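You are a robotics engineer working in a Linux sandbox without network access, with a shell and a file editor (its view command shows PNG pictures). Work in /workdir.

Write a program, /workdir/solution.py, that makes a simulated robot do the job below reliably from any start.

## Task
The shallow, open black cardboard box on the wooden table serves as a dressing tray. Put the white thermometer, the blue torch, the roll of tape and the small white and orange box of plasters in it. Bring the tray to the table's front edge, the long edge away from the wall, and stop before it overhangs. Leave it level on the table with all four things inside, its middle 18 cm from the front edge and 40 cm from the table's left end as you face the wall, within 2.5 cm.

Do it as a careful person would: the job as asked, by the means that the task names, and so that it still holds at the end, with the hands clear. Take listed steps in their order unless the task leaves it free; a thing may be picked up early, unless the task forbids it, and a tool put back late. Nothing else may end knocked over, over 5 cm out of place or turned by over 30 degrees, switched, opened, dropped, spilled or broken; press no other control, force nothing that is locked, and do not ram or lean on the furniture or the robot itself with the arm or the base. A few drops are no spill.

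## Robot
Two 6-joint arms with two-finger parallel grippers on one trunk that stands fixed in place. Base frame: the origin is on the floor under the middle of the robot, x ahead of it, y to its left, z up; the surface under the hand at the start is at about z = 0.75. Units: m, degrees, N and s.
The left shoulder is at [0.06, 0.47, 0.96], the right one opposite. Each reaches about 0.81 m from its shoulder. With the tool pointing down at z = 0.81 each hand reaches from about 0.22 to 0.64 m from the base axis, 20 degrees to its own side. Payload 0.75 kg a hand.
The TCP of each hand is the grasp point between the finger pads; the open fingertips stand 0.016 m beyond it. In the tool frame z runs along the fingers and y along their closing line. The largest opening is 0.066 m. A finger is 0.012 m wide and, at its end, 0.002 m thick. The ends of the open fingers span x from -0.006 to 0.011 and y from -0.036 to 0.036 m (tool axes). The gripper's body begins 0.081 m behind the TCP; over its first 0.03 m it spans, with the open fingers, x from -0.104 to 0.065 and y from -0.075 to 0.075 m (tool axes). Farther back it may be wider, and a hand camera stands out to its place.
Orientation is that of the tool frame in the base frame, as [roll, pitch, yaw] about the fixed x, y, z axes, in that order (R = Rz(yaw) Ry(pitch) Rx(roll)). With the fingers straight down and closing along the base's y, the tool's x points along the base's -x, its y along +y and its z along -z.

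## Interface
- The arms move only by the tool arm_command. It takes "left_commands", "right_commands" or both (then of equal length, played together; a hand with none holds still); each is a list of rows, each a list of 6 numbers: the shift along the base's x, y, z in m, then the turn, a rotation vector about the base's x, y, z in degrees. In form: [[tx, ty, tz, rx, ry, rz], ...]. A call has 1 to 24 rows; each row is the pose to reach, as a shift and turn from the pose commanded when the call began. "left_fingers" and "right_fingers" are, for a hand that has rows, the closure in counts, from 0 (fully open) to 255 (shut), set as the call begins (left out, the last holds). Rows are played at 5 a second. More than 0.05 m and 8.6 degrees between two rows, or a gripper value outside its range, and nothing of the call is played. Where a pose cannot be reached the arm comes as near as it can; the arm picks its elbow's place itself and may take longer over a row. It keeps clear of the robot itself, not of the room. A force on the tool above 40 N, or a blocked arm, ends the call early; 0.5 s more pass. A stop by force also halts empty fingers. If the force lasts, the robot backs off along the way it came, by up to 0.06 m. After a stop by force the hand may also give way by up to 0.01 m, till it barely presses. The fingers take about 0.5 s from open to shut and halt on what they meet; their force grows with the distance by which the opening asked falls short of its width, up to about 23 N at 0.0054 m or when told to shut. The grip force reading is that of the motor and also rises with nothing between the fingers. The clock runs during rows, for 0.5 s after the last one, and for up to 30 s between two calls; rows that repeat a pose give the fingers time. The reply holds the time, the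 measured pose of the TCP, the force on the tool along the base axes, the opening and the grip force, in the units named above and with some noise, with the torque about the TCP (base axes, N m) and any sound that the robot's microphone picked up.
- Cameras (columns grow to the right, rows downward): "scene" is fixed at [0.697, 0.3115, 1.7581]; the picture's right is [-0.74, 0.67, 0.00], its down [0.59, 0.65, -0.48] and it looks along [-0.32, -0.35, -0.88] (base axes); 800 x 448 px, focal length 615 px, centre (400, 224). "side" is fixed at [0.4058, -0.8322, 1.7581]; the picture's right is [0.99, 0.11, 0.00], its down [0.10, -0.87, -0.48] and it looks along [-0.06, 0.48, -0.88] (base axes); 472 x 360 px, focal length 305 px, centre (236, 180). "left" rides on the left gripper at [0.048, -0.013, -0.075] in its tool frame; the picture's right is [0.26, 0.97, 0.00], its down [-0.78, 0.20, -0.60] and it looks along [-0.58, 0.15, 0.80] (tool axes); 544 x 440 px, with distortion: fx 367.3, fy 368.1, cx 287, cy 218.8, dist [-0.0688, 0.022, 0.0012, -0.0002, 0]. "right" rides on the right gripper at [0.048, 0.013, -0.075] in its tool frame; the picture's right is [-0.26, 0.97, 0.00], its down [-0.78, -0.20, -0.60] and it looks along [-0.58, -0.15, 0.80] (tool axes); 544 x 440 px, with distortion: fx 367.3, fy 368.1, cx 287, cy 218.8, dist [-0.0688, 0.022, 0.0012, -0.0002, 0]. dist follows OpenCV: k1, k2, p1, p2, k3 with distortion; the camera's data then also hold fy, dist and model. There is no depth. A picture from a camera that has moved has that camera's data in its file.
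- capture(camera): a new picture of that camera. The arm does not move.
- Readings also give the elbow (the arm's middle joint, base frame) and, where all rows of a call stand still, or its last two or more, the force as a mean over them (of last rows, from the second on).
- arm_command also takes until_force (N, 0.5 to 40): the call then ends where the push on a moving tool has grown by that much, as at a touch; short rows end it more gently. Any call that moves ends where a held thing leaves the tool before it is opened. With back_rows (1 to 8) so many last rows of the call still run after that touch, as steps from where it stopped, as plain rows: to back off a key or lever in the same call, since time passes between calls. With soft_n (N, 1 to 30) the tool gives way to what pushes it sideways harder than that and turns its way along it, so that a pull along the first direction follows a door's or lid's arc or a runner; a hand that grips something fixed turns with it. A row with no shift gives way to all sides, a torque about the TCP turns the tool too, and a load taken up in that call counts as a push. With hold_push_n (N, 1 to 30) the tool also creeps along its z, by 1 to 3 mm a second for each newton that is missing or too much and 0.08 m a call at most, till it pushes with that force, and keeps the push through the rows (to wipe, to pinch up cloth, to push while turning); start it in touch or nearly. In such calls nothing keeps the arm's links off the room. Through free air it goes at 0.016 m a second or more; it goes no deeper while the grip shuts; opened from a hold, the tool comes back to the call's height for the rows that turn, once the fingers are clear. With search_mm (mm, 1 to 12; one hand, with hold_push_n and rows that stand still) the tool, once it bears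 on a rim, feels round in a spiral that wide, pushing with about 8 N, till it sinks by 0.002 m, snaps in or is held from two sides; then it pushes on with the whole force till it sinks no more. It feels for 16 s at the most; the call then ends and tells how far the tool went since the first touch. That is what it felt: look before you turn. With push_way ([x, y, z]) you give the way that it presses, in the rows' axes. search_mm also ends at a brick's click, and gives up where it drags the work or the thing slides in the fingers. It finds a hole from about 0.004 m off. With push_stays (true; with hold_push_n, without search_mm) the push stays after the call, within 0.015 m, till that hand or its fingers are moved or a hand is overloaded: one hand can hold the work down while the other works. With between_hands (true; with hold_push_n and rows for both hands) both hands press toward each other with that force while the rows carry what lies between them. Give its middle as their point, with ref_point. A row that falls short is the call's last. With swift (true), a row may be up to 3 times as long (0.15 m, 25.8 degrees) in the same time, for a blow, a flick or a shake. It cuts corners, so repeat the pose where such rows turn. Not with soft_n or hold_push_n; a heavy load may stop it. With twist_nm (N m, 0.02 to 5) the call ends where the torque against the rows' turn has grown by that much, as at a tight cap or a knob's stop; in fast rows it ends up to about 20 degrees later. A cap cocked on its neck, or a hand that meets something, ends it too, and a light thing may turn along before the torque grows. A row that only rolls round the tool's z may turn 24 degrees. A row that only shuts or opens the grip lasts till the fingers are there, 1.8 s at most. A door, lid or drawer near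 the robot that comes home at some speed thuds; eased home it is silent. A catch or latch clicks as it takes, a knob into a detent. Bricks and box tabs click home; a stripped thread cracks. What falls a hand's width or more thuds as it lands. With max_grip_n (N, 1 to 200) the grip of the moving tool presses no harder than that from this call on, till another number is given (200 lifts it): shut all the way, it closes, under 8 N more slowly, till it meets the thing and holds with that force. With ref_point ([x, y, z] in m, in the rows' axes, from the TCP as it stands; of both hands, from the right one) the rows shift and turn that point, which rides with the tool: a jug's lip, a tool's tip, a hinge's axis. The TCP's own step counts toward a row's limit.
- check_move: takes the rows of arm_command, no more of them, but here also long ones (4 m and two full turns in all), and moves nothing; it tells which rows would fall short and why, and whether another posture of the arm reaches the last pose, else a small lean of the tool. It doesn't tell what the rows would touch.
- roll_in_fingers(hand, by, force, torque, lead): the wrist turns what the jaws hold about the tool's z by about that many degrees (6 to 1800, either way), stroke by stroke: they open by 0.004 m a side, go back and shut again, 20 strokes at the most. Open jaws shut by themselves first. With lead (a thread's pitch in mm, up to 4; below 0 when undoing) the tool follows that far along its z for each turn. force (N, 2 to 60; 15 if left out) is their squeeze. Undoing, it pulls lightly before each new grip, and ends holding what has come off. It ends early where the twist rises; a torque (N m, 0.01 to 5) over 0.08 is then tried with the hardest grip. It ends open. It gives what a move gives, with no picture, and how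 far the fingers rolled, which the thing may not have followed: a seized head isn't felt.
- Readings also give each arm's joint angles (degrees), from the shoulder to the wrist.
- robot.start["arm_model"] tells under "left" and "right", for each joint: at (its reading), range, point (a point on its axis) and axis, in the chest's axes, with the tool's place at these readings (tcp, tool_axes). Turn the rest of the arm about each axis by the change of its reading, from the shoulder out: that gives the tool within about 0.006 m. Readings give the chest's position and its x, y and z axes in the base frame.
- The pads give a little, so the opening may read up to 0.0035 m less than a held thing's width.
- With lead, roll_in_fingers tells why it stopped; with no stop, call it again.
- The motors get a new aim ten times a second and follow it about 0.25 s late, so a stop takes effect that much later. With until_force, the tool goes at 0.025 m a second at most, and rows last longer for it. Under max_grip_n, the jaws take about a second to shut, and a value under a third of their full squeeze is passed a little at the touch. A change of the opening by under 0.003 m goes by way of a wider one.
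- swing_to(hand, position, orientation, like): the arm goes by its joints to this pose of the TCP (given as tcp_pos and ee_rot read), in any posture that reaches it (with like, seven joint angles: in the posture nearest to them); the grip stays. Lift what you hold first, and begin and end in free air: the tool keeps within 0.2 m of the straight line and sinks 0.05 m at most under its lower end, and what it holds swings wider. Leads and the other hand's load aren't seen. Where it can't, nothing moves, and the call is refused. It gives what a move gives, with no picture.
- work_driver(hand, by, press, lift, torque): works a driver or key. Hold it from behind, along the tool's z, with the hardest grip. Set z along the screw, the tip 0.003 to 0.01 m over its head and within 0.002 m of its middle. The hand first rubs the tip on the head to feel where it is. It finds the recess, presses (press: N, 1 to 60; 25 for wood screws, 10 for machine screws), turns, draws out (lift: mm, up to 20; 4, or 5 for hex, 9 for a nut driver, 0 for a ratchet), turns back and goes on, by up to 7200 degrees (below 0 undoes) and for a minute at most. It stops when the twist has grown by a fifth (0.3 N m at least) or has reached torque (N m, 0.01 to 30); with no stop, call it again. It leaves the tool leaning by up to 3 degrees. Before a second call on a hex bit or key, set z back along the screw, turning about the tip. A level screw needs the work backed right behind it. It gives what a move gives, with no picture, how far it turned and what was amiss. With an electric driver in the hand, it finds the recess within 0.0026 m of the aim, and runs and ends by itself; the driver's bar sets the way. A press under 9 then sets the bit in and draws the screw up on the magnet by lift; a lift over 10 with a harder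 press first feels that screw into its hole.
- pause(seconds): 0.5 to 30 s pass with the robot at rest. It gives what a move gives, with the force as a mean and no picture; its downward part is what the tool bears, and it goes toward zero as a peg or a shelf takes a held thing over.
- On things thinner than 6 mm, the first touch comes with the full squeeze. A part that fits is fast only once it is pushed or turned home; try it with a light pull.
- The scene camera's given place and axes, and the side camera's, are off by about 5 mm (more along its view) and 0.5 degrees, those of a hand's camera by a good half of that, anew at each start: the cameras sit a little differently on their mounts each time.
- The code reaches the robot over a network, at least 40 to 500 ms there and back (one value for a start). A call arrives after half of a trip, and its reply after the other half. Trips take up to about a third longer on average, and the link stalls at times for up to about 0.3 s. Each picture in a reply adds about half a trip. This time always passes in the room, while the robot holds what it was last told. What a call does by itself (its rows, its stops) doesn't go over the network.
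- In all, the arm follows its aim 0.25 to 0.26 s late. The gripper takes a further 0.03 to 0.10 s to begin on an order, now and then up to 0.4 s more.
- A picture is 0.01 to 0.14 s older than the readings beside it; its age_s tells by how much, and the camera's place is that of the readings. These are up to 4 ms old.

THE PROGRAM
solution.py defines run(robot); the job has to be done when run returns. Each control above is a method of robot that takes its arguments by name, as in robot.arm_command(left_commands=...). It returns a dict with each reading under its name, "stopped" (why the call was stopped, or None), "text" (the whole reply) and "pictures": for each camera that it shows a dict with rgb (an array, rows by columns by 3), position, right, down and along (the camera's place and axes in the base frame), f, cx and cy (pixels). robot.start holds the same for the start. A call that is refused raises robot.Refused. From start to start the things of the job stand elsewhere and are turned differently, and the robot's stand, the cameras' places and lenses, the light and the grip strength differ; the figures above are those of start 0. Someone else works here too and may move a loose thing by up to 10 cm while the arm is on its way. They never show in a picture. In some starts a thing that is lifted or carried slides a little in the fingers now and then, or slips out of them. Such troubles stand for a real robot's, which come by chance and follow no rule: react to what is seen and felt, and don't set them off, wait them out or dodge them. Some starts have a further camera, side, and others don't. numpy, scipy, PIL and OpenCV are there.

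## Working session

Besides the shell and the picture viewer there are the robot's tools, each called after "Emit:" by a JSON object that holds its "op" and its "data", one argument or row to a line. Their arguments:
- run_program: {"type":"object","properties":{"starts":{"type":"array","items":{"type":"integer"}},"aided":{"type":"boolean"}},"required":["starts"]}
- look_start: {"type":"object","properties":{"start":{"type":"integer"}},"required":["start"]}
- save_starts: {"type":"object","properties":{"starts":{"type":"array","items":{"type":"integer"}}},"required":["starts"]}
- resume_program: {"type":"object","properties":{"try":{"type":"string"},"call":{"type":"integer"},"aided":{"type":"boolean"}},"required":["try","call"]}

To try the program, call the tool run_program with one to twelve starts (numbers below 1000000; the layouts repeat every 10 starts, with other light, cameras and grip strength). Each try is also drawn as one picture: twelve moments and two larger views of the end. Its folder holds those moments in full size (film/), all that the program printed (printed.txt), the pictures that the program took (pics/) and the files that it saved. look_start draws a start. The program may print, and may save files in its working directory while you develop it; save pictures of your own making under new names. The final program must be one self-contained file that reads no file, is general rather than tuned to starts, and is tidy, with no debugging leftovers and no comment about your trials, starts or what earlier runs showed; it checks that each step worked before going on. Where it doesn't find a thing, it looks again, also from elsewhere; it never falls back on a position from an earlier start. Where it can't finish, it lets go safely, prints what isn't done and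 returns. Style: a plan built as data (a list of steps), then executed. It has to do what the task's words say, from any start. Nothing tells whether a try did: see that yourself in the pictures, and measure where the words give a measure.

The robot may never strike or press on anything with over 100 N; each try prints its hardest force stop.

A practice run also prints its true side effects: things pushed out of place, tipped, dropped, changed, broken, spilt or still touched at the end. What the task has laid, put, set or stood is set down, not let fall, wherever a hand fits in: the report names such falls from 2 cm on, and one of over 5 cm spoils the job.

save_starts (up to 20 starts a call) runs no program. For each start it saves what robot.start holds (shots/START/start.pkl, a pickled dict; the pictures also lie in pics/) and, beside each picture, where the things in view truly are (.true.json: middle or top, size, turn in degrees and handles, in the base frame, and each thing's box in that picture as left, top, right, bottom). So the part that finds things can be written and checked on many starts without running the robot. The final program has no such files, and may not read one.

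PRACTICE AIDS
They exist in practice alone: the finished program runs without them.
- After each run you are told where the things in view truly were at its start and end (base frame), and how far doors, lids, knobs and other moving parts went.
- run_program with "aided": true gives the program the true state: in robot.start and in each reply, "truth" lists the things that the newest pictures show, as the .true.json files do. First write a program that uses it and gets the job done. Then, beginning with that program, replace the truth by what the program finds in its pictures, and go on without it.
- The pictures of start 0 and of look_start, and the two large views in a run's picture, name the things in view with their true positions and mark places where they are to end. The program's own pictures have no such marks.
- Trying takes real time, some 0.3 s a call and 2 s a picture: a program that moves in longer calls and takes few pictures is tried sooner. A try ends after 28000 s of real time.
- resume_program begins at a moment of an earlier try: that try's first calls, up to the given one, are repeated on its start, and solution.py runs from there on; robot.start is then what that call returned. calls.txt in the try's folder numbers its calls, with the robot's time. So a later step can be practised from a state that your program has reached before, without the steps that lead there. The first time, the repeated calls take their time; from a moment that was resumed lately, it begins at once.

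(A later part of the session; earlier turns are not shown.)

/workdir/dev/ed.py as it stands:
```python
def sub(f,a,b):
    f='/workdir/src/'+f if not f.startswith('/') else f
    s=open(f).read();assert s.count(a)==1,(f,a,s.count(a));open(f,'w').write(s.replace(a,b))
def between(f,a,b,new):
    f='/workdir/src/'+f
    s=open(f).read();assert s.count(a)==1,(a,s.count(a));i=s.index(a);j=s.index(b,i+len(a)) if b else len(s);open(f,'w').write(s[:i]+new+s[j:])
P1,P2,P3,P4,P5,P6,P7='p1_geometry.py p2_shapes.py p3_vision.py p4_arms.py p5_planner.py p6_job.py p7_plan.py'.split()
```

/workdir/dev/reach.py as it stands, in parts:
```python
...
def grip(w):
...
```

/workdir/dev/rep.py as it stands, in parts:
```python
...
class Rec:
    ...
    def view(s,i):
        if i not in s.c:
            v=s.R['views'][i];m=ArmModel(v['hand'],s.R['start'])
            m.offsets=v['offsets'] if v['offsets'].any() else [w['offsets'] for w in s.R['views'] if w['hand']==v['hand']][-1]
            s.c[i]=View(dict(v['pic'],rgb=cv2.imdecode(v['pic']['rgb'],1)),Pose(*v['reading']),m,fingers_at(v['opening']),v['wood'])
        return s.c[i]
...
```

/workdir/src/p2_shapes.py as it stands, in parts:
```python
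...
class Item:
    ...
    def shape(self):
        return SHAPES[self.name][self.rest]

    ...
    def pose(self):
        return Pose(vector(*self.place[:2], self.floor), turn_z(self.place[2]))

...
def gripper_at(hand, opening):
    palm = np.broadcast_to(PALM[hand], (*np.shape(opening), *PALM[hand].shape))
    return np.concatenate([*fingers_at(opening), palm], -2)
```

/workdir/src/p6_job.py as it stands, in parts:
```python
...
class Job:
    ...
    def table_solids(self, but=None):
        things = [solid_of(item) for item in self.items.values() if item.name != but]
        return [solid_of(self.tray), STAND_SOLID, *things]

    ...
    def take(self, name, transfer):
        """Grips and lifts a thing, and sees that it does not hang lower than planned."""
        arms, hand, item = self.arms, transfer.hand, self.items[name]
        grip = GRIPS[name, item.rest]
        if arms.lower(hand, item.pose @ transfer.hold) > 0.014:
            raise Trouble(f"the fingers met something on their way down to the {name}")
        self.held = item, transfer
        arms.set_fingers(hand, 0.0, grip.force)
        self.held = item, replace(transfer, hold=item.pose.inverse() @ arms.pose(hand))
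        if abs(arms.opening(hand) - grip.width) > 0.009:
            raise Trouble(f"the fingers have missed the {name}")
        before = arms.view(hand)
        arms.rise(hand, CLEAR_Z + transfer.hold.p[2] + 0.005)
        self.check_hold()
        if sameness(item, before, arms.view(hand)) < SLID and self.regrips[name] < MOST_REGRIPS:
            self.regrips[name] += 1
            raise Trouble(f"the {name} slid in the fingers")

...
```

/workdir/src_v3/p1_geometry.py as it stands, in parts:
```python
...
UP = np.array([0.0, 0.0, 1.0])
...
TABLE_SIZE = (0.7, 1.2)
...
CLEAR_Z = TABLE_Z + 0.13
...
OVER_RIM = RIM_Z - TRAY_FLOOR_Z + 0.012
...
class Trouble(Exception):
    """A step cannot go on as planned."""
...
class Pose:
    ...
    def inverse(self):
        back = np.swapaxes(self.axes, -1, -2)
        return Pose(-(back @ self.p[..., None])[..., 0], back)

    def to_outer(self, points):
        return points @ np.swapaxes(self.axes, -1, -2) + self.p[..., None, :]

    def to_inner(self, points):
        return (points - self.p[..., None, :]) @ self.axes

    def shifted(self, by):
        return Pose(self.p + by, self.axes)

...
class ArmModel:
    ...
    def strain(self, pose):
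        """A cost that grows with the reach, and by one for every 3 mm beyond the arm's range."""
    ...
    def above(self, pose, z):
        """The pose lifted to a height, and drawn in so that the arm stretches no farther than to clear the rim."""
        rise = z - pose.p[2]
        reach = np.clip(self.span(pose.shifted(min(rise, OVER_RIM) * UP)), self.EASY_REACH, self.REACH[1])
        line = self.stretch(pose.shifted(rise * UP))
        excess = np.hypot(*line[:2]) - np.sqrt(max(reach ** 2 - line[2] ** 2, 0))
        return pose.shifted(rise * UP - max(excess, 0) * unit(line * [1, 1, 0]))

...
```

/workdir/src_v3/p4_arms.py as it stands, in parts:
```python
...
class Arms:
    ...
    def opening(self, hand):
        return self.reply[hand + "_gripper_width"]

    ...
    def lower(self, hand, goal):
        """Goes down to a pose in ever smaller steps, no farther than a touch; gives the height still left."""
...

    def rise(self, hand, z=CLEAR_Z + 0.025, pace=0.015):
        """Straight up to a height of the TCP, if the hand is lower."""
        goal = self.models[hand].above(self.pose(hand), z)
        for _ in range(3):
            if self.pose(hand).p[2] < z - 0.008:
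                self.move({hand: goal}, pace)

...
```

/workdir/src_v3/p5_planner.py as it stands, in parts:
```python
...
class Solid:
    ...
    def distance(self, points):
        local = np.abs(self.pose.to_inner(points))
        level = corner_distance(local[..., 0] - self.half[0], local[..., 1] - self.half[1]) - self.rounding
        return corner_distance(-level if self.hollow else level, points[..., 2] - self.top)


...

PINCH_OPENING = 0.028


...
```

Emit:
{"op": "run_program", "data": {
  "starts": [49,69,119,129,110,111,112,113,114,115,116,117],
  "aided": true
}}

```text
start 49: the program ran to its end; ended at 464 s after 338 calls; force stops 0; side effects: none; picture: runs/019_start49/film.png
truly, at the start (base frame, m): digital thermometer middle [0.227, -0.346, 0.755], turned -114.0 degrees; shoe box top [0.501, -0.013, 0.754], turned -90.0 degrees; pocket torch middle [0.3, 0.24, 0.767], turned 38.0 degrees; plaster tape roll middle [0.43, -0.351, 0.762], turned -177.0 degrees; box of fabric plasters middle [0.211, -0.023, 0.802], turned 88.0 degrees; black shoe box middle [0.501, -0.013, 0.792], turned -90.0 degrees; table front strip top [0.322, -0.3, 0.75], turned -90.0 degrees; long wrapped bandage middle [0.516, -0.316, 0.762]; paper scrap middle [0.578, -0.433, 0.754]; torn foil wrapper middle [0.612, -0.369, 0.753]; torch switch middle [0.302, 0.242, 0.784], slid to 0.0 (shut 0.0, open 0.008); clear case lid middle [0.559, -0.548, 0.778], turned to -0.0 degrees (shut 0.0, open 95.0); torn paper sleeve middle [0.641, -0.336, 0.754]; iodine swab sachet middle [0.57, -0.531, 0.758]; alcohol swab sachet middle [0.575, -0.525, 0.756]; clear plastic case middle [0.559, -0.548, 0.761], turned -118.0 degrees
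truly, at the end (base frame, m): digital thermometer middle [0.362, -0.129, 0.759], turned 87.0 degrees; shoe box top [0.373, -0.097, 0.754], turned -90.0 degrees; pocket torch middle [0.391, -0.043, 0.771], turned -67.0 degrees; plaster tape roll middle [0.401, -0.156, 0.766], turned -77.0 degrees; box of fabric plasters middle [0.326, -0.179, 0.806], turned -90.0 degrees; black shoe box middle [0.373, -0.097, 0.792], turned -90.0 degrees; table front strip top [0.322, -0.3, 0.75], turned -90.0 degrees; thermometer button middle [0.359, -0.182, 0.766], slid to -0.0 (shut 0.0, open 0.001); long wrapped bandage middle [0.516, -0.316, 0.762]
truly, parts that move: torch switch slides from 0 (shut) to 8 (open) mm: 0 at the start, 0 to 0 on the way, -0 at the end; clear case lid turns from 0 (shut) to 95 (open) degrees: -0 at the start, -0 to -0 on the way, -0 at the end; red latch turns from 0 (shut) to 70 (open) degrees: 0 at the start, 0 to 0 on the way, 0 at the end; thermometer button slides from 0 (shut) to 1 (open) mm: -0 at the start, -0 to -0 on the way, -0 at the end; first-aid box lid turns from 0 (shut) to 90 (open) degrees: -0 at the start, -0 to -0 on the way, -0 at the end; red carry handle turns from 0 (shut) to 90 (open) degrees: -0 at the start, -0 to -0 on the way, -0 at the end
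put the plasters in the tray: the plasters slid in the fingers
Done: all four things are in the tray, and the tray is at its place.

start 69: the program ran to its end; ended at 421 s after 271 calls; force stops 0; side effects: none; picture: runs/019_start69/film.png
truly, at the start (base frame, m): digital thermometer middle [0.227, -0.346, 0.755], turned -114.0 degrees; pocket torch middle [0.3, 0.24, 0.767], turned 38.0 degrees; plaster tape roll middle [0.43, -0.351, 0.762], turned -177.0 degrees; box of fabric plasters middle [0.211, -0.023, 0.802], turned 88.0 degrees; black shoe box middle [0.501, -0.013, 0.792], turned -90.0 degrees; table front strip top [0.322, -0.3, 0.75], turned -90.0 degrees; torch switch middle [0.302, 0.242, 0.784], slid to 0.0 (shut 0.0, open 0.008); long wrapped bandage middle [0.516, -0.316, 0.762]; paper scrap middle [0.578, -0.433, 0.754]; torn foil wrapper middle [0.612, -0.369, 0.753]; torn paper sleeve middle [0.641, -0.336, 0.754]; red latch middle [0.71, -0.163, 0.848], turned to 0.0 degrees (shut 0.0, open 70.0); clear case lid middle [0.56, -0.548, 0.778], turned to -0.0 degrees (shut 0.0, open 95.0); long gauze roll middle [0.668, 0.04, 0.763]; iodine swab sachet middle [0.57, -0.531, 0.758]; alcohol swab sachet middle [0.575, -0.525, 0.756]
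truly, at the end (base frame, m): digital thermometer middle [0.359, -0.141, 0.759], turned 90.0 degrees; shoe box top [0.372, -0.098, 0.754], turned -90.0 degrees; pocket torch middle [0.379, -0.047, 0.771], turned 123.0 degrees; plaster tape roll middle [0.411, -0.156, 0.766], turned -109.0 degrees; box of fabric plasters middle [0.322, -0.178, 0.806], turned -93.0 degrees; black shoe box middle [0.372, -0.098, 0.792], turned -90.0 degrees; table front strip top [0.322, -0.3, 0.75], turned -90.0 degrees; long wrapped bandage middle [0.516, -0.316, 0.762]
truly, parts that move: torch switch slides from 0 (shut) to 8 (open) mm: 0 at the start, 0 to 0 on the way, -0 at the end; red latch turns from 0 (shut) to 70 (open) degrees: 0 at the start, 0 to 0 on the way, 0 at the end; clear case lid turns from 0 (shut) to 95 (open) degrees: -0 at the start, -0 to -0 on the way, -0 at the end; thermometer button slides from 0 (shut) to 1 (open) mm: -0 at the start, -0 to -0 on the way, -0 at the end; first-aid box lid turns from 0 (shut) to 90 (open) degrees: -0 at the start, -0 to -0 on the way, -0 at the end; red carry handle turns from 0 (shut) to 90 (open) degrees: -0 at the start, -0 to -0 on the way, -0 at the end
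Done: all four things are in the tray, and the tray is at its place.

start 119: the program ran to its end; ended at 364 s after 276 calls; force stops 0; side effects: none; picture: runs/019_start119/film.png
truly, at the start (base frame, m): digital thermometer middle [0.227, -0.346, 0.755], turned -114.0 degrees; shoe box top [0.501, -0.013, 0.754], turned -90.0 degrees; pocket torch middle [0.3, 0.24, 0.767], turned 38.0 degrees; plaster tape roll middle [0.43, -0.351, 0.762], turned -177.0 degrees; box of fabric plasters middle [0.211, -0.023, 0.802], turned 88.0 degrees; black shoe box middle [0.501, -0.013, 0.792], turned -90.0 degrees; table front strip top [0.322, -0.3, 0.75], turned -90.0 degrees; torch switch middle [0.302, 0.242, 0.784], slid to 0.0 (shut 0.0, open 0.008); long wrapped bandage middle [0.516, -0.316, 0.762]; red latch middle [0.71, -0.163, 0.848], turned to 0.0 degrees (shut 0.0, open 70.0)
truly, at the end (base frame, m): digital thermometer middle [0.362, -0.132, 0.759], turned 90.0 degrees; shoe box top [0.373, -0.098, 0.754], turned -90.0 degrees; pocket torch middle [0.384, -0.047, 0.771], turned 123.0 degrees; plaster tape roll middle [0.401, -0.149, 0.766], turned 28.0 degrees; box of fabric plasters middle [0.41, -0.016, 0.806], turned 122.0 degrees; black shoe box middle [0.373, -0.098, 0.792], turned -90.0 degrees; table front strip top [0.322, -0.3, 0.75], turned -90.0 degrees; long wrapped bandage middle [0.516, -0.316, 0.762]; torch switch middle [0.382, -0.046, 0.788], slid to -0.0 (shut 0.0, open 0.008)
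truly, parts that move: torch switch slides from 0 (shut) to 8 (open) mm: 0 at the start, 0 to 0 on the way, -0 at the end; red latch turns from 0 (shut) to 70 (open) degrees: 0 at the start, 0 to 0 on the way, 0 at the end; thermometer button slides from 0 (shut) to 1 (open) mm: -0 at the start, -0 to -0 on the way, -0 at the end; clear case lid turns from 0 (shut) to 95 (open) degrees: -0 at the start, -0 to -0 on the way, -0 at the end; first-aid box lid turns from 0 (shut) to 90 (open) degrees: -0 at the start, -0 to -0 on the way, -0 at the end; red carry handle turns from 0 (shut) to 90 (open) degrees: -0 at the start, -0 to -0 on the way, -0 at the end
Done: all four things are in the tray, and the tray is at its place.

start 129: the program ran to its end; ended at 487 s after 365 calls; force stops 0; side effects: thermometer on the floor; thermometer was dropped, not set down; picture: runs/019_start129/film.png
truly, at the start (base frame, m): digital thermometer middle [0.227, -0.346, 0.755], turned -114.0 degrees; shoe box top [0.501, -0.013, 0.754], turned -90.0 degrees; pocket torch middle [0.3, 0.24, 0.767], turned 38.0 degrees; plaster tape roll middle [0.43, -0.351, 0.762], turned -177.0 degrees; box of fabric plasters middle [0.211, -0.023, 0.802], turned 88.0 degrees; black shoe box middle [0.501, -0.013, 0.792], turned -90.0 degrees; table front strip top [0.322, -0.3, 0.75], turned -90.0 degrees; torch switch middle [0.302, 0.242, 0.784], slid to 0.0 (shut 0.0, open 0.008); long wrapped bandage middle [0.516, -0.316, 0.762]; torn foil wrapper middle [0.612, -0.369, 0.753]; paper scrap middle [0.578, -0.433, 0.754]; red latch middle [0.71, -0.163, 0.848], turned to 0.0 degrees (shut 0.0, open 70.0); torn paper sleeve middle [0.641, -0.336, 0.754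]; clear case lid middle [0.56, -0.548, 0.778], turned to -0.0 degrees (shut 0.0, open 95.0); iodine swab sachet middle [0.57, -0.531, 0.758]; alcohol swab sachet middle [0.575, -0.525, 0.756]
truly, at the end (base frame, m): digital thermometer middle [-0.308, -0.651, 0.01], turned 53.0 degrees; shoe box top [0.499, -0.013, 0.754], turned -90.0 degrees; pocket torch middle [0.507, 0.038, 0.771], turned -82.0 degrees; plaster tape roll middle [0.502, -0.075, 0.766], turned 83.0 degrees; box of fabric plasters middle [0.468, 0.071, 0.806], turned 96.0 degrees; black shoe box middle [0.499, -0.013, 0.792], turned -90.0 degrees; table front strip top [0.322, -0.3, 0.75], turned -90.0 degrees; long wrapped bandage middle [0.516, -0.316, 0.762]; torch switch middle [0.508, 0.036, 0.788], slid to 0.0 (shut 0.0, open 0.008); torn foil wrapper middle [0.612, -0.369, 0.753]; paper scrap middle [0.578, -0.433, 0.754]; torn paper sleeve middle [0.641, -0.336, 0.754]; red latch middle [0.71, -0.163, 0.848], turned to 0.0 degrees (shut 0.0, open 70.0); clear case lid middle [0.56, -0.548, 0.778], turned to -0.0 degrees (shut 0.0, open 95.0); alcohol swab sachet middle [0.575, -0.525, 0.756]; iodine swab sachet middle [0.57, -0.531, 0.758]
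truly, parts that move: torch switch slides from 0 (shut) to 8 (open) mm: 0 at the start, 0 to 0 on the way, 0 at the end; red latch turns from 0 (shut) to 70 (open) degrees: 0 at the start, 0 to 0 on the way, 0 at the end; clear case lid turns from 0 (shut) to 95 (open) degrees: -0 at the start, -0 to -0 on the way, -0 at the end; thermometer button slides from 0 (shut) to 1 (open) mm: -0 at the start, -0 to -0 on the way, -0 at the end; first-aid box lid turns from 0 (shut) to 90 (open) degrees: -0 at the start, -0 to -0 on the way, -0 at the end; red carry handle turns from 0 (shut) to 90 (open) degrees: -0 at the start, -0 to -0 on the way, -0 at the end; carton flap turns from 0 (shut) to 88 (open) degrees: -0 at the start, -0 to -0 on the way, -0 at the end
put the thermometer in the tray: a move was stopped (stopped in row 9 (right hand): the held thing left the tool; the commanded pose is now the measured one)
find the thermometer: no picture shows the thermometer clearly
find the thermometer: no picture shows the thermometer clearly
find the thermometer: no picture shows the thermometer clearly
find the thermometer: no picture shows the thermometer clearly
Not done: find the thermometer; put the thermometer in the tray; bring the tray to its place; take the hands away

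start 110: the program ran to its end; ended at 394 s after 275 calls; force stops 0; side effects: none; picture: runs/019_start110/film.png
truly, at the start (base frame, m): digital thermometer middle [0.371, -0.186, 0.755], turned 177.0 degrees; shoe box top [0.523, -0.001, 0.754], turned -90.0 degrees; pocket torch middle [0.283, 0.115, 0.767], turned -118.0 degrees; plaster tape roll middle [0.387, -0.095, 0.762], turned -109.0 degrees; box of fabric plasters middle [0.291, -0.017, 0.802], turned 36.0 degrees; black shoe box middle [0.523, -0.001, 0.792], turned -90.0 degrees; table front strip top [0.372, -0.2, 0.75], turned -90.0 degrees; torch switch middle [0.282, 0.113, 0.784], slid to 0.0 (shut 0.0, open 0.008); thermometer button middle [0.425, -0.188, 0.762], slid to -0.0 (shut 0.0, open 0.001); long wrapped bandage middle [0.566, -0.216, 0.762]; paper scrap middle [0.628, -0.333, 0.754]; torn foil wrapper middle [0.662, -0.269, 0.753]; clear case lid middle [0.609, -0.448, 0.778], turned to -0.0 degrees (shut 0.0, open 95.0)
truly, at the end (base frame, m): digital thermometer middle [0.413, -0.042, 0.759], turned 90.0 degrees; shoe box top [0.424, 0.003, 0.754], turned -90.0 degrees; pocket torch middle [0.431, 0.056, 0.771], turned 125.0 degrees; plaster tape roll middle [0.453, -0.046, 0.766], turned -150.0 degrees; box of fabric plasters middle [0.457, 0.086, 0.806], turned 125.0 degrees; black shoe box middle [0.424, 0.003, 0.792], turned -90.0 degrees; table front strip top [0.372, -0.2, 0.75], turned -90.0 degrees; torch switch middle [0.43, 0.058, 0.788], slid to -0.0 (shut 0.0, open 0.008); long wrapped bandage middle [0.566, -0.216, 0.762]
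truly, parts that move: torch switch slides from 0 (shut) to 8 (open) mm: 0 at the start, 0 to 0 on the way, -0 at the end; thermometer button slides from 0 (shut) to 1 (open) mm: -0 at the start, -0 to -0 on the way, -0 at the end; clear case lid turns from 0 (shut) to 95 (open) degrees: -0 at the start, -0 to -0 on the way, -0 at the end; red latch turns from 0 (shut) to 70 (open) degrees: 0 at the start, 0 to 0 on the way, 0 at the end; first-aid box lid turns from 0 (shut) to 90 (open) degrees: -0 at the start, -0 to -0 on the way, -0 at the end; red carry handle turns from 0 (shut) to 90 (open) degrees: -0 at the start, -0 to -0 on the way, -0 at the end
Done: all four things are in the tray, and the tray is at its place.

start 111: the program ran to its end; ended at 425 s after 327 calls; force stops 0; side effects: none; picture: runs/019_start111/film.png
truly, at the start (base frame, m): digital thermometer middle [0.3, -0.264, 0.755], turned -127.0 degrees; shoe box top [0.474, 0.073, 0.754], turned -90.0 degrees; pocket torch middle [0.404, 0.301, 0.767], turned 135.0 degrees; plaster tape roll middle [0.258, -0.093, 0.762], turned -3.0 degrees; box of fabric plasters middle [0.342, 0.07, 0.802], turned 46.0 degrees; black shoe box middle [0.474, 0.073, 0.792], turned -90.0 degrees; table front strip top [0.272, -0.15, 0.75], turned -90.0 degrees; thermometer button middle [0.333, -0.221, 0.762], slid to -0.0 (shut 0.0, open 0.001); torch switch middle [0.402, 0.303, 0.784], slid to 0.0 (shut 0.0, open 0.008); long wrapped bandage middle [0.466, -0.166, 0.762]; torn foil wrapper middle [0.562, -0.219, 0.753]; long gauze roll middle [0.619, 0.19, 0.763]; paper scrap middle [0.528, -0.283, 0.754]; torn paper sleeve middle [0.591, -0.186, 0.754]; red latch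 middle [0.66, -0.013, 0.848], turned to 0.0 degrees (shut 0.0, open 70.0); short gauze roll middle [0.652, 0.142, 0.764]
truly, at the end (base frame, m): digital thermometer middle [0.324, 0.098, 0.759], turned -86.0 degrees; shoe box top [0.331, 0.052, 0.754], turned -90.0 degrees; pocket torch middle [0.334, -0.006, 0.771], turned 148.0 degrees; plaster tape roll middle [0.364, 0.104, 0.766], turned 112.0 degrees; box of fabric plasters middle [0.316, -0.035, 0.806], turned -31.0 degrees; black shoe box middle [0.331, 0.052, 0.792], turned -90.0 degrees; table front strip top [0.272, -0.15, 0.75], turned -90.0 degrees; long wrapped bandage middle [0.466, -0.166, 0.762]; clear case lid middle [0.509, -0.398, 0.778], turned to -0.0 degrees (shut 0.0, open 95.0); torch switch middle [0.333, -0.004, 0.788], slid to -0.0 (shut 0.0, open 0.008); alcohol swab sachet middle [0.496, -0.423, 0.756]; paper scrap middle [0.528, -0.283, 0.754]; clear plastic case middle [0.509, -0.398, 0.761], turned -118.0 degrees; iodine swab sachet middle [0.52, -0.381, 0.758]; alcohol swab sachet middle [0.525, -0.375, 0.756]
truly, parts that move: thermometer button slides from 0 (shut) to 1 (open) mm: -0 at the start, -0 to -0 on the way, -0 at the end; torch switch slides from 0 (shut) to 8 (open) mm: 0 at the start, 0 to 0 on the way, -0 at the end; red latch turns from 0 (shut) to 70 (open) degrees: 0 at the start, 0 to 0 on the way, 0 at the end; clear case lid turns from 0 (shut) to 95 (open) degrees: -0 at the start, -0 to -0 on the way, -0 at the end; first-aid box lid turns from 0 (shut) to 90 (open) degrees: -0 at the start, -0 to -0 on the way, -0 at the end; red carry handle turns from 0 (shut) to 90 (open) degrees: -0 at the start, -0 to -0 on the way, -0 at the end
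Done: all four things are in the tray, and the tray is at its place.

start 112: the program ran to its end; ended at 421 s after 329 calls; force stops 0; side effects: none; picture: runs/019_start112/film.png
truly, at the start (base frame, m): digital thermometer middle [0.325, -0.171, 0.755], turned 47.0 degrees; shoe box top [0.568, -0.042, 0.754], turned -90.0 degrees; pocket torch middle [0.337, 0.243, 0.767], turned -111.0 degrees; plaster tape roll middle [0.453, -0.098, 0.762], turned -149.0 degrees; box of fabric plasters middle [0.282, -0.061, 0.802], turned -92.0 degrees; black shoe box middle [0.568, -0.042, 0.792], turned -90.0 degrees; table front strip top [0.372, -0.25, 0.75], turned -90.0 degrees; torch switch middle [0.337, 0.24, 0.784], slid to 0.0 (shut 0.0, open 0.008); thermometer button middle [0.288, -0.21, 0.762], slid to -0.0 (shut 0.0, open 0.001); long wrapped bandage middle [0.566, -0.266, 0.762]
truly, at the end (base frame, m): digital thermometer middle [0.422, -0.101, 0.759], turned 89.0 degrees; shoe box top [0.423, -0.046, 0.754], turned -90.0 degrees; pocket torch middle [0.429, 0.006, 0.771], turned -131.0 degrees; plaster tape roll middle [0.467, -0.09, 0.766], turned -173.0 degrees; box of fabric plasters middle [0.395, -0.126, 0.806], turned -90.0 degrees; black shoe box middle [0.423, -0.046, 0.792], turned -90.0 degrees; table front strip top [0.372, -0.25, 0.75], turned -90.0 degrees; long wrapped bandage middle [0.566, -0.266, 0.762]; torch switch middle [0.427, 0.004, 0.788], slid to 0.0 (shut 0.0, open 0.008)
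truly, parts that move: torch switch slides from 0 (shut) to 8 (open) mm: 0 at the start, 0 to 0 on the way, 0 at the end; thermometer button slides from 0 (shut) to 1 (open) mm: -0 at the start, -0 to -0 on the way, -0 at the end; clear case lid turns from 0 (shut) to 95 (open) degrees: -0 at the start, -0 to -0 on the way, -0 at the end; red latch turns from 0 (shut) to 70 (open) degrees: 0 at the start, 0 to 0 on the way, 0 at the end; first-aid box lid turns from 0 (shut) to 90 (open) degrees: -0 at the start, -0 to -0 on the way, -0 at the end; red carry handle turns from 0 (shut) to 90 (open) degrees: -0 at the start, -0 to -0 on the way, -0 at the end
Done: all four things are in the tray, and the tray is at its place.

start 113: the program ran to its end; ended at 348 s after 277 calls; force stops 0; side effects: none; picture: runs/019_start113/film.png
truly, at the start (base frame, m): digital thermometer middle [0.363, -0.321, 0.755], turned 71.0 degrees; shoe box top [0.518, -0.009, 0.754], turned -90.0 degrees; pocket torch middle [0.365, 0.244, 0.767], turned -86.0 degrees; plaster tape roll middle [0.399, -0.089, 0.762], turned 48.0 degrees; box of fabric plasters middle [0.268, 0.045, 0.802], turned -29.0 degrees; black shoe box middle [0.518, -0.009, 0.792], turned -90.0 degrees; table front strip top [0.322, -0.25, 0.75], turned -90.0 degrees; torch switch middle [0.365, 0.241, 0.784], slid to 0.0 (shut 0.0, open 0.008); long gauze roll middle [0.668, 0.09, 0.763]; long wrapped bandage middle [0.516, -0.266, 0.762]; thermometer button middle [0.345, -0.371, 0.762], slid to -0.0 (shut 0.0, open 0.001); short gauze roll middle [0.702, 0.043, 0.764]; red latch middle [0.71, -0.113, 0.848], turned to 0.0 degrees (shut 0.0, open 70.0)
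truly, at the end (base frame, m): digital thermometer middle [0.363, -0.091, 0.759], turned 92.0 degrees; shoe box top [0.373, -0.047, 0.754], turned -90.0 degrees; pocket torch middle [0.387, -0.001, 0.771], turned -56.0 degrees; plaster tape roll middle [0.409, -0.096, 0.766], turned 32.0 degrees; box of fabric plasters middle [0.409, 0.03, 0.806], turned -57.0 degrees; black shoe box middle [0.373, -0.047, 0.792], turned -90.0 degrees; table front strip top [0.322, -0.25, 0.75], turned -90.0 degrees; long wrapped bandage middle [0.516, -0.266, 0.762]; torch switch middle [0.389, -0.002, 0.788], slid to -0.0 (shut 0.0, open 0.008)
truly, parts that move: torch switch slides from 0 (shut) to 8 (open) mm: 0 at the start, 0 to 0 on the way, -0 at the end; thermometer button slides from 0 (shut) to 1 (open) mm: -0 at the start, -0 to -0 on the way, -0 at the end; red latch turns from 0 (shut) to 70 (open) degrees: 0 at the start, 0 to 0 on the way, 0 at the end; clear case lid turns from 0 (shut) to 95 (open) degrees: -0 at the start, -0 to -0 on the way, -0 at the end; first-aid box lid turns from 0 (shut) to 90 (open) degrees: -0 at the start, -0 to -0 on the way, -0 at the end; red carry handle turns from 0 (shut) to 90 (open) degrees: -0 at the start, -0 to -0 on the way, -0 at the end
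Done: all four things are in the tray, and the tray is at its place.

start 114: the program ran to its end; ended at 388 s after 275 calls; force stops 0; side effects: none; picture: runs/019_start114/film.png
truly, at the start (base frame, m): digital thermometer middle [0.365, -0.126, 0.755], turned -11.0 degrees; shoe box top [0.52, 0.006, 0.754], turned -90.0 degrees; pocket torch middle [0.478, 0.215, 0.767], turned 59.0 degrees; plaster tape roll middle [0.484, -0.325, 0.762], turned 111.0 degrees; box of fabric plasters middle [0.289, -0.033, 0.802], turned -163.0 degrees; black shoe box middle [0.52, 0.006, 0.792], turned -90.0 degrees; table front strip top [0.372, -0.25, 0.75], turned -90.0 degrees; thermometer button middle [0.313, -0.116, 0.762], slid to -0.0 (shut 0.0, open 0.001); torch switch middle [0.479, 0.217, 0.784], slid to 0.0 (shut 0.0, open 0.008)
truly, at the end (base frame, m): digital thermometer middle [0.42, -0.111, 0.759], turned -128.0 degrees; shoe box top [0.425, -0.048, 0.754], turned -90.0 degrees; pocket torch middle [0.427, -0.001, 0.771], turned -93.0 degrees; plaster tape roll middle [0.393, -0.077, 0.766], turned -156.0 degrees; box of fabric plasters middle [0.458, -0.112, 0.806], turned -128.0 degrees; black shoe box middle [0.425, -0.048, 0.792], turned -90.0 degrees; table front strip top [0.372, -0.25, 0.75], turned -90.0 degrees; long wrapped bandage middle [0.566, -0.266, 0.762]; torch switch middle [0.428, -0.004, 0.788], slid to -0.0 (shut 0.0, open 0.008)
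truly, parts that move: thermometer button slides from 0 (shut) to 1 (open) mm: -0 at the start, -0 to -0 on the way, -0 at the end; torch switch slides from 0 (shut) to 8 (open) mm: 0 at the start, 0 to 0 on the way, -0 at the end; clear case lid turns from 0 (shut) to 95 (open) degrees: -0 at the start, -0 to -0 on the way, -0 at the end; red latch turns from 0 (shut) to 70 (open) degrees: 0 at the start, 0 to 0 on the way, 0 at the end; first-aid box lid turns from 0 (shut) to 90 (open) degrees: -0 at the start, -0 to -0 on the way, -0 at the end; red carry handle turns from 0 (shut) to 90 (open) degrees: -0 at the start, -0 to -0 on the way, -0 at the end; carton flap turns from 0 (shut) to 88 (open) degrees: -0 at the start, -0 to -0 on the way, -0 at the end
Done: all four things are in the tray, and the tray is at its place.

start 115: the program ran to its end; ended at 474 s after 325 calls; force stops 0; side effects: none; picture: runs/019_start115/film.png
truly, at the start (base frame, m): digital thermometer middle [0.279, -0.281, 0.755], turned 131.0 degrees; shoe box top [0.489, 0.065, 0.754], turned -90.0 degrees; pocket torch middle [0.32, 0.071, 0.767], turned 17.0 degrees; plaster tape roll middle [0.388, -0.193, 0.762], turned 130.0 degrees; box of fabric plasters middle [0.406, -0.116, 0.802], turned -94.0 degrees; black shoe box middle [0.489, 0.065, 0.792], turned -90.0 degrees; table front strip top [0.322, -0.25, 0.75], turned -90.0 degrees; thermometer button middle [0.315, -0.321, 0.762], slid to -0.0 (shut 0.0, open 0.001); torch switch middle [0.322, 0.071, 0.784], slid to 0.0 (shut 0.0, open 0.008); long wrapped bandage middle [0.516, -0.266, 0.762]; paper scrap middle [0.578, -0.383, 0.754]; torn foil wrapper middle [0.612, -0.319, 0.753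]; torn paper sleeve middle [0.641, -0.286, 0.754]; clear case lid middle [0.559, -0.498, 0.778], turned to -0.0 degrees (shut 0.0, open 95.0); iodine swab sachet middle [0.57, -0.481, 0.758]; alcohol swab sachet middle [0.575, -0.475, 0.756]
truly, at the end (base frame, m): digital thermometer middle [0.363, -0.099, 0.759], turned 88.0 degrees; shoe box top [0.371, -0.047, 0.754], turned -90.0 degrees; pocket torch middle [0.375, -0.004, 0.771], turned 133.0 degrees; plaster tape roll middle [0.33, -0.048, 0.766], turned 1.0 degrees; box of fabric plasters middle [0.406, -0.113, 0.806], turned -113.0 degrees; black shoe box middle [0.371, -0.047, 0.792], turned -90.0 degrees; table front strip top [0.322, -0.25, 0.75], turned -90.0 degrees; long wrapped bandage middle [0.516, -0.266, 0.762]; torch switch middle [0.374, -0.002, 0.788], slid to -0.0 (shut 0.0, open 0.008)
truly, parts that move: thermometer button slides from 0 (shut) to 1 (open) mm: -0 at the start, -0 to -0 on the way, -0 at the end; torch switch slides from 0 (shut) to 8 (open) mm: 0 at the start, 0 to 0 on the way, -0 at the end; clear case lid turns from 0 (shut) to 95 (open) degrees: -0 at the start, -0 to -0 on the way, -0 at the end; red latch turns from 0 (shut) to 70 (open) degrees: 0 at the start, 0 to 0 on the way, 0 at the end; first-aid box lid turns from 0 (shut) to 90 (open) degrees: -0 at the start, -0 to -0 on the way, -0 at the end; red carry handle turns from 0 (shut) to 90 (open) degrees: -0 at the start, -0 to -0 on the way, -0 at the end
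Done: all four things are in the tray, and the tray is at its place.

start 116: the program ran to its end; ended at 413 s after 329 calls; force stops 0; side effects: none; picture: runs/019_start116/film.png
truly, at the start (base frame, m): digital thermometer middle [0.275, -0.286, 0.755], turned -74.0 degrees; shoe box top [0.532, 0.069, 0.754], turned -90.0 degrees; pocket torch middle [0.398, 0.334, 0.767], turned -49.0 degrees; plaster tape roll middle [0.342, -0.053, 0.762], turned -62.0 degrees; box of fabric plasters middle [0.39, 0.101, 0.802], turned -37.0 degrees; black shoe box middle [0.532, 0.069, 0.792], turned -90.0 degrees; table front strip top [0.322, -0.15, 0.75], turned -90.0 degrees; thermometer button middle [0.26, -0.235, 0.762], slid to -0.0 (shut 0.0, open 0.001); torch switch middle [0.399, 0.332, 0.784], slid to 0.0 (shut 0.0, open 0.008); long wrapped bandage middle [0.516, -0.166, 0.762]
truly, at the end (base frame, m): digital thermometer middle [0.358, 0.098, 0.759], turned -89.0 degrees; shoe box top [0.372, 0.05, 0.754], turned -90.0 degrees; pocket torch middle [0.399, 0.099, 0.771], turned -90.0 degrees; plaster tape roll middle [0.363, 0.011, 0.766], turned -16.0 degrees; box of fabric plasters middle [0.359, -0.028, 0.806], turned -31.0 degrees; black shoe box middle [0.372, 0.05, 0.792], turned -90.0 degrees; table front strip top [0.322, -0.15, 0.75], turned -90.0 degrees; torch switch middle [0.398, 0.096, 0.788], slid to -0.0 (shut 0.0, open 0.008); long wrapped bandage middle [0.516, -0.166, 0.762]; clear case lid middle [0.559, -0.398, 0.778], turned to -0.0 degrees (shut 0.0, open 95.0); alcohol swab sachet middle [0.546, -0.423, 0.756]; clear plastic case middle [0.559, -0.398, 0.761], turned -118.0 degrees
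truly, parts that move: thermometer button slides from 0 (shut) to 1 (open) mm: -0 at the start, -0 to -0 on the way, -0 at the end; torch switch slides from 0 (shut) to 8 (open) mm: 0 at the start, 0 to 0 on the way, -0 at the end; clear case lid turns from 0 (shut) to 95 (open) degrees: -0 at the start, -0 to -0 on the way, -0 at the end; red latch turns from 0 (shut) to 70 (open) degrees: 0 at the start, 0 to 0 on the way, 0 at the end; first-aid box lid turns from 0 (shut) to 90 (open) degrees: -0 at the start, -0 to -0 on the way, -0 at the end; red carry handle turns from 0 (shut) to 90 (open) degrees: -0 at the start, -0 to -0 on the way, -0 at the end
Done: all four things are in the tray, and the tray is at its place.

start 117: the program ran to its end; ended at 554 s after 408 calls; force stops 0; side effects: none; picture: runs/019_start117/film.png
truly, at the start (base frame, m): digital thermometer middle [0.345, -0.143, 0.755], turned 177.0 degrees; shoe box top [0.516, 0.09, 0.754], turned -90.0 degrees; pocket torch middle [0.296, 0.142, 0.767], turned -17.0 degrees; plaster tape roll middle [0.442, -0.259, 0.762], turned 144.0 degrees; box of fabric plasters middle [0.313, 0.026, 0.802], turned 34.0 degrees; black shoe box middle [0.516, 0.09, 0.792], turned -90.0 degrees; table front strip top [0.322, -0.25, 0.75], turned -90.0 degrees; torch switch middle [0.298, 0.142, 0.784], slid to 0.0 (shut 0.0, open 0.008); thermometer button middle [0.398, -0.146, 0.762], slid to -0.0 (shut 0.0, open 0.001); long wrapped bandage middle [0.516, -0.266, 0.762]; red latch middle [0.71, -0.113, 0.848], turned to 0.0 degrees (shut 0.0, open 70.0); long gauze roll middle [0.668, 0.09, 0.763]; torn foil wrapper middle [0.612, -0.319, 0.753]; torn paper sleeve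 middle [0.641, -0.286, 0.754]; short gauze roll middle [0.702, 0.043, 0.764]; paper scrap middle [0.578, -0.383, 0.754]
truly, at the end (base frame, m): digital thermometer middle [0.361, 0.002, 0.759], turned -89.0 degrees; shoe box top [0.371, -0.045, 0.754], turned -90.0 degrees; pocket torch middle [0.398, 0.008, 0.771], turned 91.0 degrees; plaster tape roll middle [0.328, 0.009, 0.766], turned 57.0 degrees; box of fabric plasters middle [0.352, -0.084, 0.806], turned 168.0 degrees; black shoe box middle [0.371, -0.045, 0.792], turned -90.0 degrees; table front strip top [0.322, -0.25, 0.75], turned -90.0 degrees; long wrapped bandage middle [0.516, -0.266, 0.762]; torch switch middle [0.397, 0.01, 0.788], slid to -0.0 (shut 0.0, open 0.008)
truly, parts that move: torch switch slides from 0 (shut) to 8 (open) mm: 0 at the start, 0 to 0 on the way, -0 at the end; thermometer button slides from 0 (shut) to 1 (open) mm: -0 at the start, -0 to -0 on the way, -0 at the end; red latch turns from 0 (shut) to 70 (open) degrees: 0 at the start, 0 to 0 on the way, 0 at the end; clear case lid turns from 0 (shut) to 95 (open) degrees: -0 at the start, -0 to -0 on the way, -0 at the end; first-aid box lid turns from 0 (shut) to 90 (open) degrees: -0 at the start, -0 to -0 on the way, -0 at the end; red carry handle turns from 0 (shut) to 90 (open) degrees: -0 at the start, -0 to -0 on the way, -0 at the end
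Done: all four things are in the tray, and the tray is at its place.
```

```bash
cd /workdir/runs; grep -B22 -A8 'STOPPED' 019_start129/log.txt | cut -c1-200; ls 019_start129/film; cd ..; python3 dev/summ.py '019_*' | cut -c1-400
```

```text
  20.6 #20      search 10 therm/lyin(226,-353,-114) 0.81
  20.6 #20      search 10 torch/lyin(296,238,38) 0.69
  20.6 #20      search 10 tape/lyin(430,-358,2) 0.85
  20.6 #20      search 10 plast/stan(206,-28,86) 0.71
  20.6 #20    plan right tray_zone c1.7 al-29 h-2 pit-21/2 gap10/5 therm/lyin*(490,-52,93) tilt7 lift0
  20.6 #20 > aim thermometer
            mv l [ 360.  300. 1080.] err [ 6. -4. -4.] 1.7 F [13. -7.  5.] w66.0 [ 27.  -5.   0.  93.   5.  86. -38.]
            mv r [ 198. -402.  905.] err [ 1.5 -1.1  2.6] 1.7 F [10.  5. -0.] w65.8 [ 28. -30.   0. 150.   0.  62. -29.]
  37.9 #25    rec0 [10, 11] tray/leve(500,-14,90) -> tray/leve(500,-16,91) 0.76 true(501,-13,792,-90,t0)
  37.9 #25    rec1 [10] therm/lyin(227,-352,-114) -> therm/lyin(231,-348,-114) 0.90 true(227,-346,755,-114,t0)
  40.6 #26    fingers r 41 -> 41.0 N 0.1
            mv r [ 246. -315.  900.] err [-1.1 -1.2  0.7] 1.1 F [-7. -8. -1.] w41.0 [ 45.   2.   0. 124.  -5.  75. -16.]
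            mv r [ 246. -315.  793.] err [1.7 3.4 2.8] 0.3 F [2. 2. 6.] w41.0 [ 45.  19.   0. 127.  -6.  56. -13.]
  45.5 #30    rec2 [12] therm/lyin(231,-348,-114) -> therm/lyin(228,-352,-115) 0.00 true(227,-346,755,-114,t0)
  45.5 #30 > take thermometer
            mv r [ 245. -317.  791.] err [-0.   0.  -0.6] 0.4 F [3. 2. 4.] w41.0 [ 45.  19.   0. 128.  -6.  54. -12.]
            mv r [ 245. -317.  784.] err [-1.1 -1.1  1.1] 0.5 F [-2. -1.  6.] w41.0 [ 44.  20.   0. 129.  -6.  53. -12.]
            mv r [ 245. -317.  778.] err [-0.3 -1.   0.1] 0.3 F [-3. -2.  7.] w41.0 [ 44.  21.   0. 129.  -6.  52. -13.]
            mv r [ 245. -317.  773.] err [-0.6 -1.3 -0. ] 0.4 F [-5. -4.  7.] w41.0 [ 44.  22.   0. 129.  -6.  51. -13.]
            mv r [ 245. -317.  769.] err [ 0.2 -0.2  1.4] 0.7 F [-6. -7. 16.] w40.8 [ 44.  22.   0. 129.  -6.  50. -11.]
  50.8 #36    lower left 5.4 err [ 0.2 -0.1  5.4] 0.8 F [-5. -5.  6.]
  54.2 #37    fingers r 0 -> 18.5 N 15.7
  55.5 #40 STOPPED stopped in row 9 (right hand): the held thing left the tool; the commanded pose is now the measured one
  55.5 #40 SOUND ['heard: thud, thud']
  58.7 #40 TROUBLE put the thermometer in the tray a move was stopped (stopped in row 9 (right hand): the held thing left the tool; the commanded pose is now the measured one)
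  58.7 #40 > let_go
  62.1 #42    fingers r 41 -> 40.3 N 0.0
            mv r [ 244. -317.  905.] err [-1.7 -2.1 -7. ] 1.6 F [  2.   0. -10.] w40.3 [ 45.   4.   0. 123.  -5.  77. -15.]
  63.0 #43 > find thermometer
  64.4 #44    fingers r 66 -> 66.0 N 0.1
            mv r [ 169. -403. 1003.] err [4.5 4.4 5.1] 1.6 F [8. 6. 3.] w66.0 [ 30. -39.   0. 135.   4.  90.   2.]
00_0s.png
01_33s.png
02_61s.png
03_81s.png
04_107s.png
05_139s.png
06_176s.png
07_221s.png
08_273s.png
09_320s.png
10_396s.png
11_487s.png
start110 theR1.2 torL1.4 tapR2.3 plaL1.3 miss99 miss0
start111 theRr0.0 theL0.2 torL1.6 tapL0.4 plaL1.6 miss146 miss1
start112 theR3.0 <take:therm left 8.2> torLr0.6 torR6.1 tapR2.9 plaR1.7 miss144 miss1 <rec29 therm lyin* err 27 m0.36>
start113 theR0.9 torL1.9 tapR1.9 plaL1.6 <same 0.56> miss151 miss1
start114 theR2.1 torL1.7 tapR3.7 <same 0.55> plaR1.1 miss110 miss1
start115 theR2.3 torL0.4 tapRr0.0 <same 0.56> tapL2.4 plaR1.5 miss161 miss3
start116 theRr0.0 theL0.4 torL1.8 tapL2.8 <set_:tape left -3.6> plaL2.0 miss157 miss3
start117 theRr0.7 <rec2 therm moved 54> <rec2 therm lyin err 54 m0.00> theRr0.8 <rec4 therm moved 54> theRr0.8 theL1.8 torL2.6 tapRr1.2 tapL2.0 <same 0.59> plaL1.0 miss196 miss4
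start119 theR1.9 torL1.4 tapR1.2 plaL6.7 miss152 miss2
start129 theR1.7 !!55.5 #40 STOPPED row 9 (right hand): the held thing left the tool !!55.5 #40 SOUND ['heard: thud, thud'] !!58.7 #40 TROUBLE thermometer  [58.7 let_go ] [63.0 find thermometer] !!114.6 #84 TROUBLE find the thermometer no picture shows the thermometer clearly [114.6 let_go ] [119.2 find thermometer] !!171.6 #125 TROUBLE find the thermometer no picture shows the thermometer clearly
start49 theR1.8 torL1.5 tapR1.0 plaL6.2 <same -0.14> !!276.0 #203 TROUBLE plasters the plasters slid in the fingers [276.0 let_go ] [302.2 find plasters] plaR6.0 miss151 miss3
start69 theR2.1 torL1.2 tapR1.1 <set_:tape left -3.7> plaR6.8 miss152 miss3
```

View /workdir/runs/019_start129/film.png

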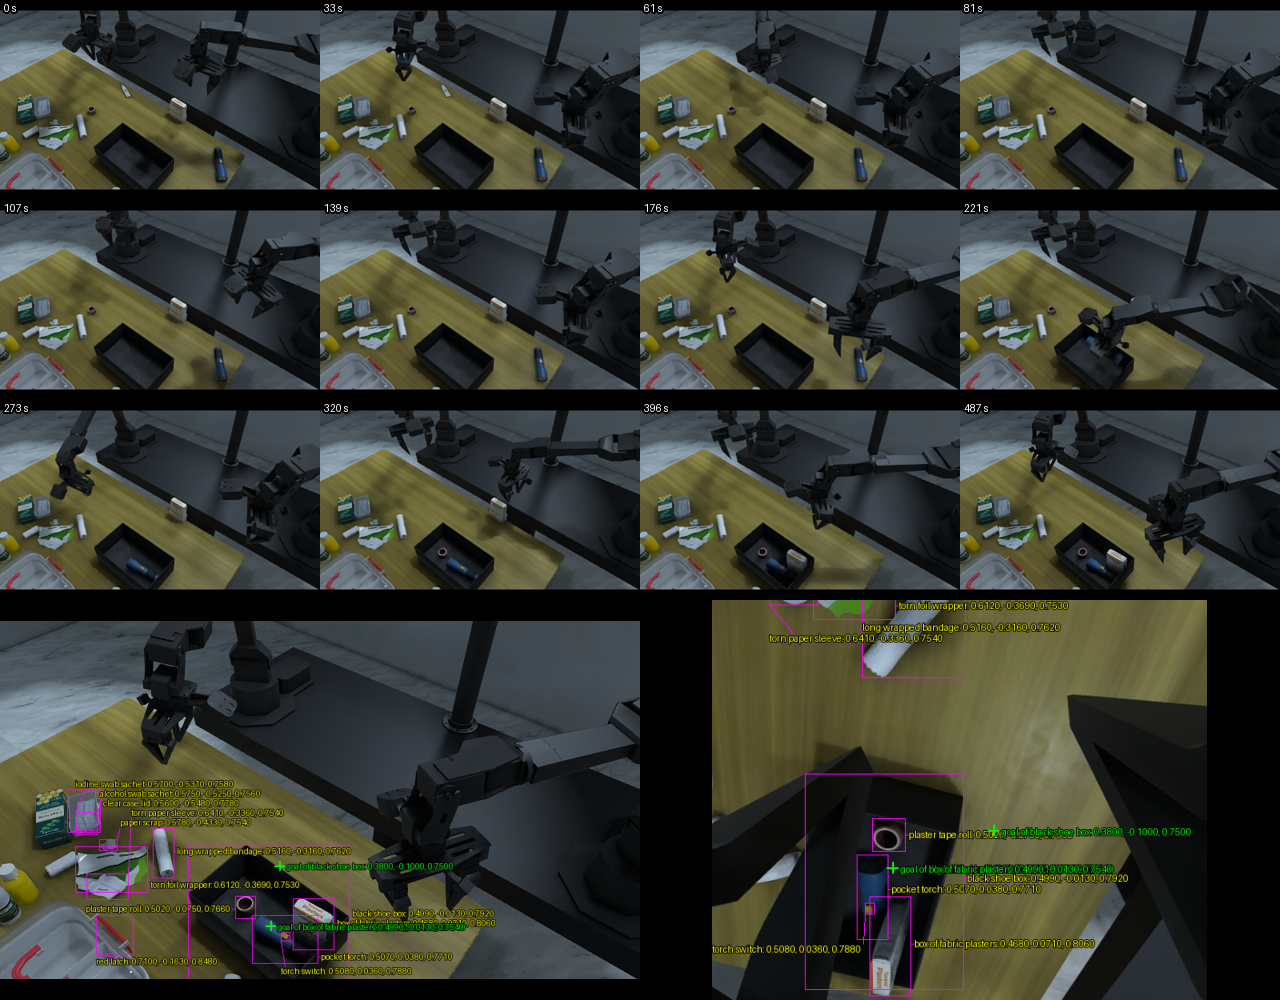

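```bash
cd /workdir; rm -rf src_v3; cp -r src src_v3; cd dev; cat > /tmp/e4.py <<'EOF'
import sys; sys.path.insert(0,'/workdir/dev')
from ed import *
sub(P4,'''    def rise(self, hand, z=CLEAR_Z + 0.025, pace=0.015):
        """Straight up to a height of the TCP, if the hand is lower."""
        goal = self.models[hand].above(self.pose(hand), z)
''','''    def rise(self, hand, z=CLEAR_Z + 0.025, pace=0.015, aside=0.0):
        """Up to a height of the TCP, if the hand is lower; straight up, or slanting by a level shift."""
        goal = self.models[hand].above(self.pose(hand).shifted(aside), z)
''')
sub(P5,'''PINCH_OPENING = 0.028
''','''EDGE_MARGIN = 0.12


def plan_inward(model, pose, opening, item, table, solids):
    """A level shift that takes a gripped thing away from the table's edges, as far as there is room and reach."""
    local, room = table.pose.to_inner(item.pose.p[None])[0, :2], np.array(TABLE_SIZE) / 2 - EDGE_MARGIN
    shifts = np.linspace(0, 1, 13)[:, None] * (table.pose.axes[:, :2] @ (np.clip(local, -room, room) - local))
    points = np.vstack([item.pose.to_outer(item.shape.edge), pose.to_outer(gripper_at(model.hand, opening))])
    gaps = np.array([solid.distance(points + shifts[:, None]).min(-1) for solid in solids])
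    strains = model.strain(pose.shifted(shifts + OVER_RIM * UP))
    free = (gaps >= np.minimum(gaps[:, :1], 0.03)).all(0) & (strains < strains[0] + 0.4)
    return shifts[np.cumprod(free).sum() - 1]


PINCH_OPENING = 0.028
''')
sub(P6,'''        """Grips and lifts a thing, and sees that it does not hang lower than planned."""
''','''        """Grips a thing, lifts it away from the table's edge, and sees that it sits in the fingers as before."""
''')
sub(P6,'''        self.held = item, replace(transfer, hold=item.pose.inverse() @ arms.pose(hand))
        if abs(arms.opening(hand) - grip.width) > 0.009:
            raise Trouble(f"the fingers have missed the {name}")
        before = arms.view(hand)
        arms.rise(hand, CLEAR_Z + transfer.hold.p[2] + 0.005)
''','''        holding = replace(transfer, hold=item.pose.inverse() @ arms.pose(hand))
        self.held = item, holding
        if abs(arms.opening(hand) - grip.width) > 0.009:
            raise Trouble(f"the fingers have missed the {name}")
        before = arms.view(hand)
        inward = plan_inward(arms.models[hand], arms.pose(hand), transfer.openings[0], item, self.table, self.table_solids(name))
        self.held = replace(item, place=item.place + inward), holding
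        arms.rise(hand, CLEAR_Z + transfer.hold.p[2] + 0.005, aside=inward)
''')
EOF
python3 /tmp/e4.py; grep -n "self.held" ../src/*.py; cat t7.py | head -40
```

```text
../src/p6_job.py:37:        self.table = self.tray = self.held = None
../src/p6_job.py:272:        self.held = item, transfer
../src/p6_job.py:275:        self.held = item, holding
../src/p6_job.py:280:        self.held = replace(item, place=item.place + inward), holding
../src/p6_job.py:288:        item, transfer = self.held
../src/p6_job.py:293:        arms, hand, (item, holding) = self.arms, transfer.hand, self.held
../src/p6_job.py:313:        item, transfer = self.held
../src/p6_job.py:316:        self.held = None
../src/p6_job.py:338:        if self.held:
../src/p6_job.py:339:            item, transfer = self.held
from t5 import *
for s in range(10):
    J=fake(s);o,todo=quiet(J,ORDER);print(s,*o,todo,flush=True)
```

```bash
cd /workdir/dev; cat t5.py
```

```text
from t4 import *
def layout(k):
    g=np.random.default_rng(k);J=fake(k%10);front=g.choice([.15,.2,.25,.25]);J.table.place[0]=front+.35
    J.tray.place[:2]=front+g.uniform(.27,.345),g.uniform(-.06,.1)
    J.items={}
    for n,ys in zip(THINGS,((-.36,-.1),(.07,.35),(-.36,-.04),(-.13,.1))):
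        while 1:
            it=Item(n,list(SHAPES[n])[0],np.array([front+g.uniform(.025,.25),g.uniform(*ys),g.uniform(-3.14,3.14)]))
            P=it.pose.to_outer(it.shape.edge)*[1,1,0]+[0,0,.751]
            if min(s.distance(P).min() for s in [solid_of(J.tray)]+[solid_of(i) for i in J.items.values()])>.012 and P[:,0].min()>max(.195,front-.01): break
        J.items[n]=it
    return J
def quiet(J,order):
    todo=list(order);k=0;o=[];fails=0
    while todo and fails<4:
        n=todo.pop(0)
        try:
            t,z=J.choose_transfer(J.items[n]);Z=z(n,t.hand);it=J.items[n]
            fall=(t.landing.to_outer(np.array([[0,0,it.shape.high[2]/2]]))[0,2]-it.shape.high[2]/2-Z.pose.p[2])*1e3
            o.append('%s%s%s%.1f/%.0f/h%.0f'%(n[:2],t.hand[0].upper(),'>' if z==J.relay_zone else ':',t.cost,fall,t.choice[1]*1e3))
            J.items[n]=J.landed(it,t.landing)
            if z==J.relay_zone: todo.insert(0,n)
        except Trouble as e: o.append(n[:2]+'XX');todo.append(n);fails+=1
    return o,todo
if __name__=='__main__':
  for k in range(*map(int,sys.argv[1:])):
    t0=time.time();J=layout(k);o,todo=quiet(J,ORDER)
    c=min(plan_pull(m,J.tray,J.goal-J.tray.pose.p,[solid_of(i) for i in J.items.values()],J.rng)[0] for m in J.arms.models.values())
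    print(k,(J.tray.place[:2]*1e3).round(),*o,'pull%.1f'%c,'FAIL' if todo else '','t%.0f'%(time.time()-t0),flush=True)
```

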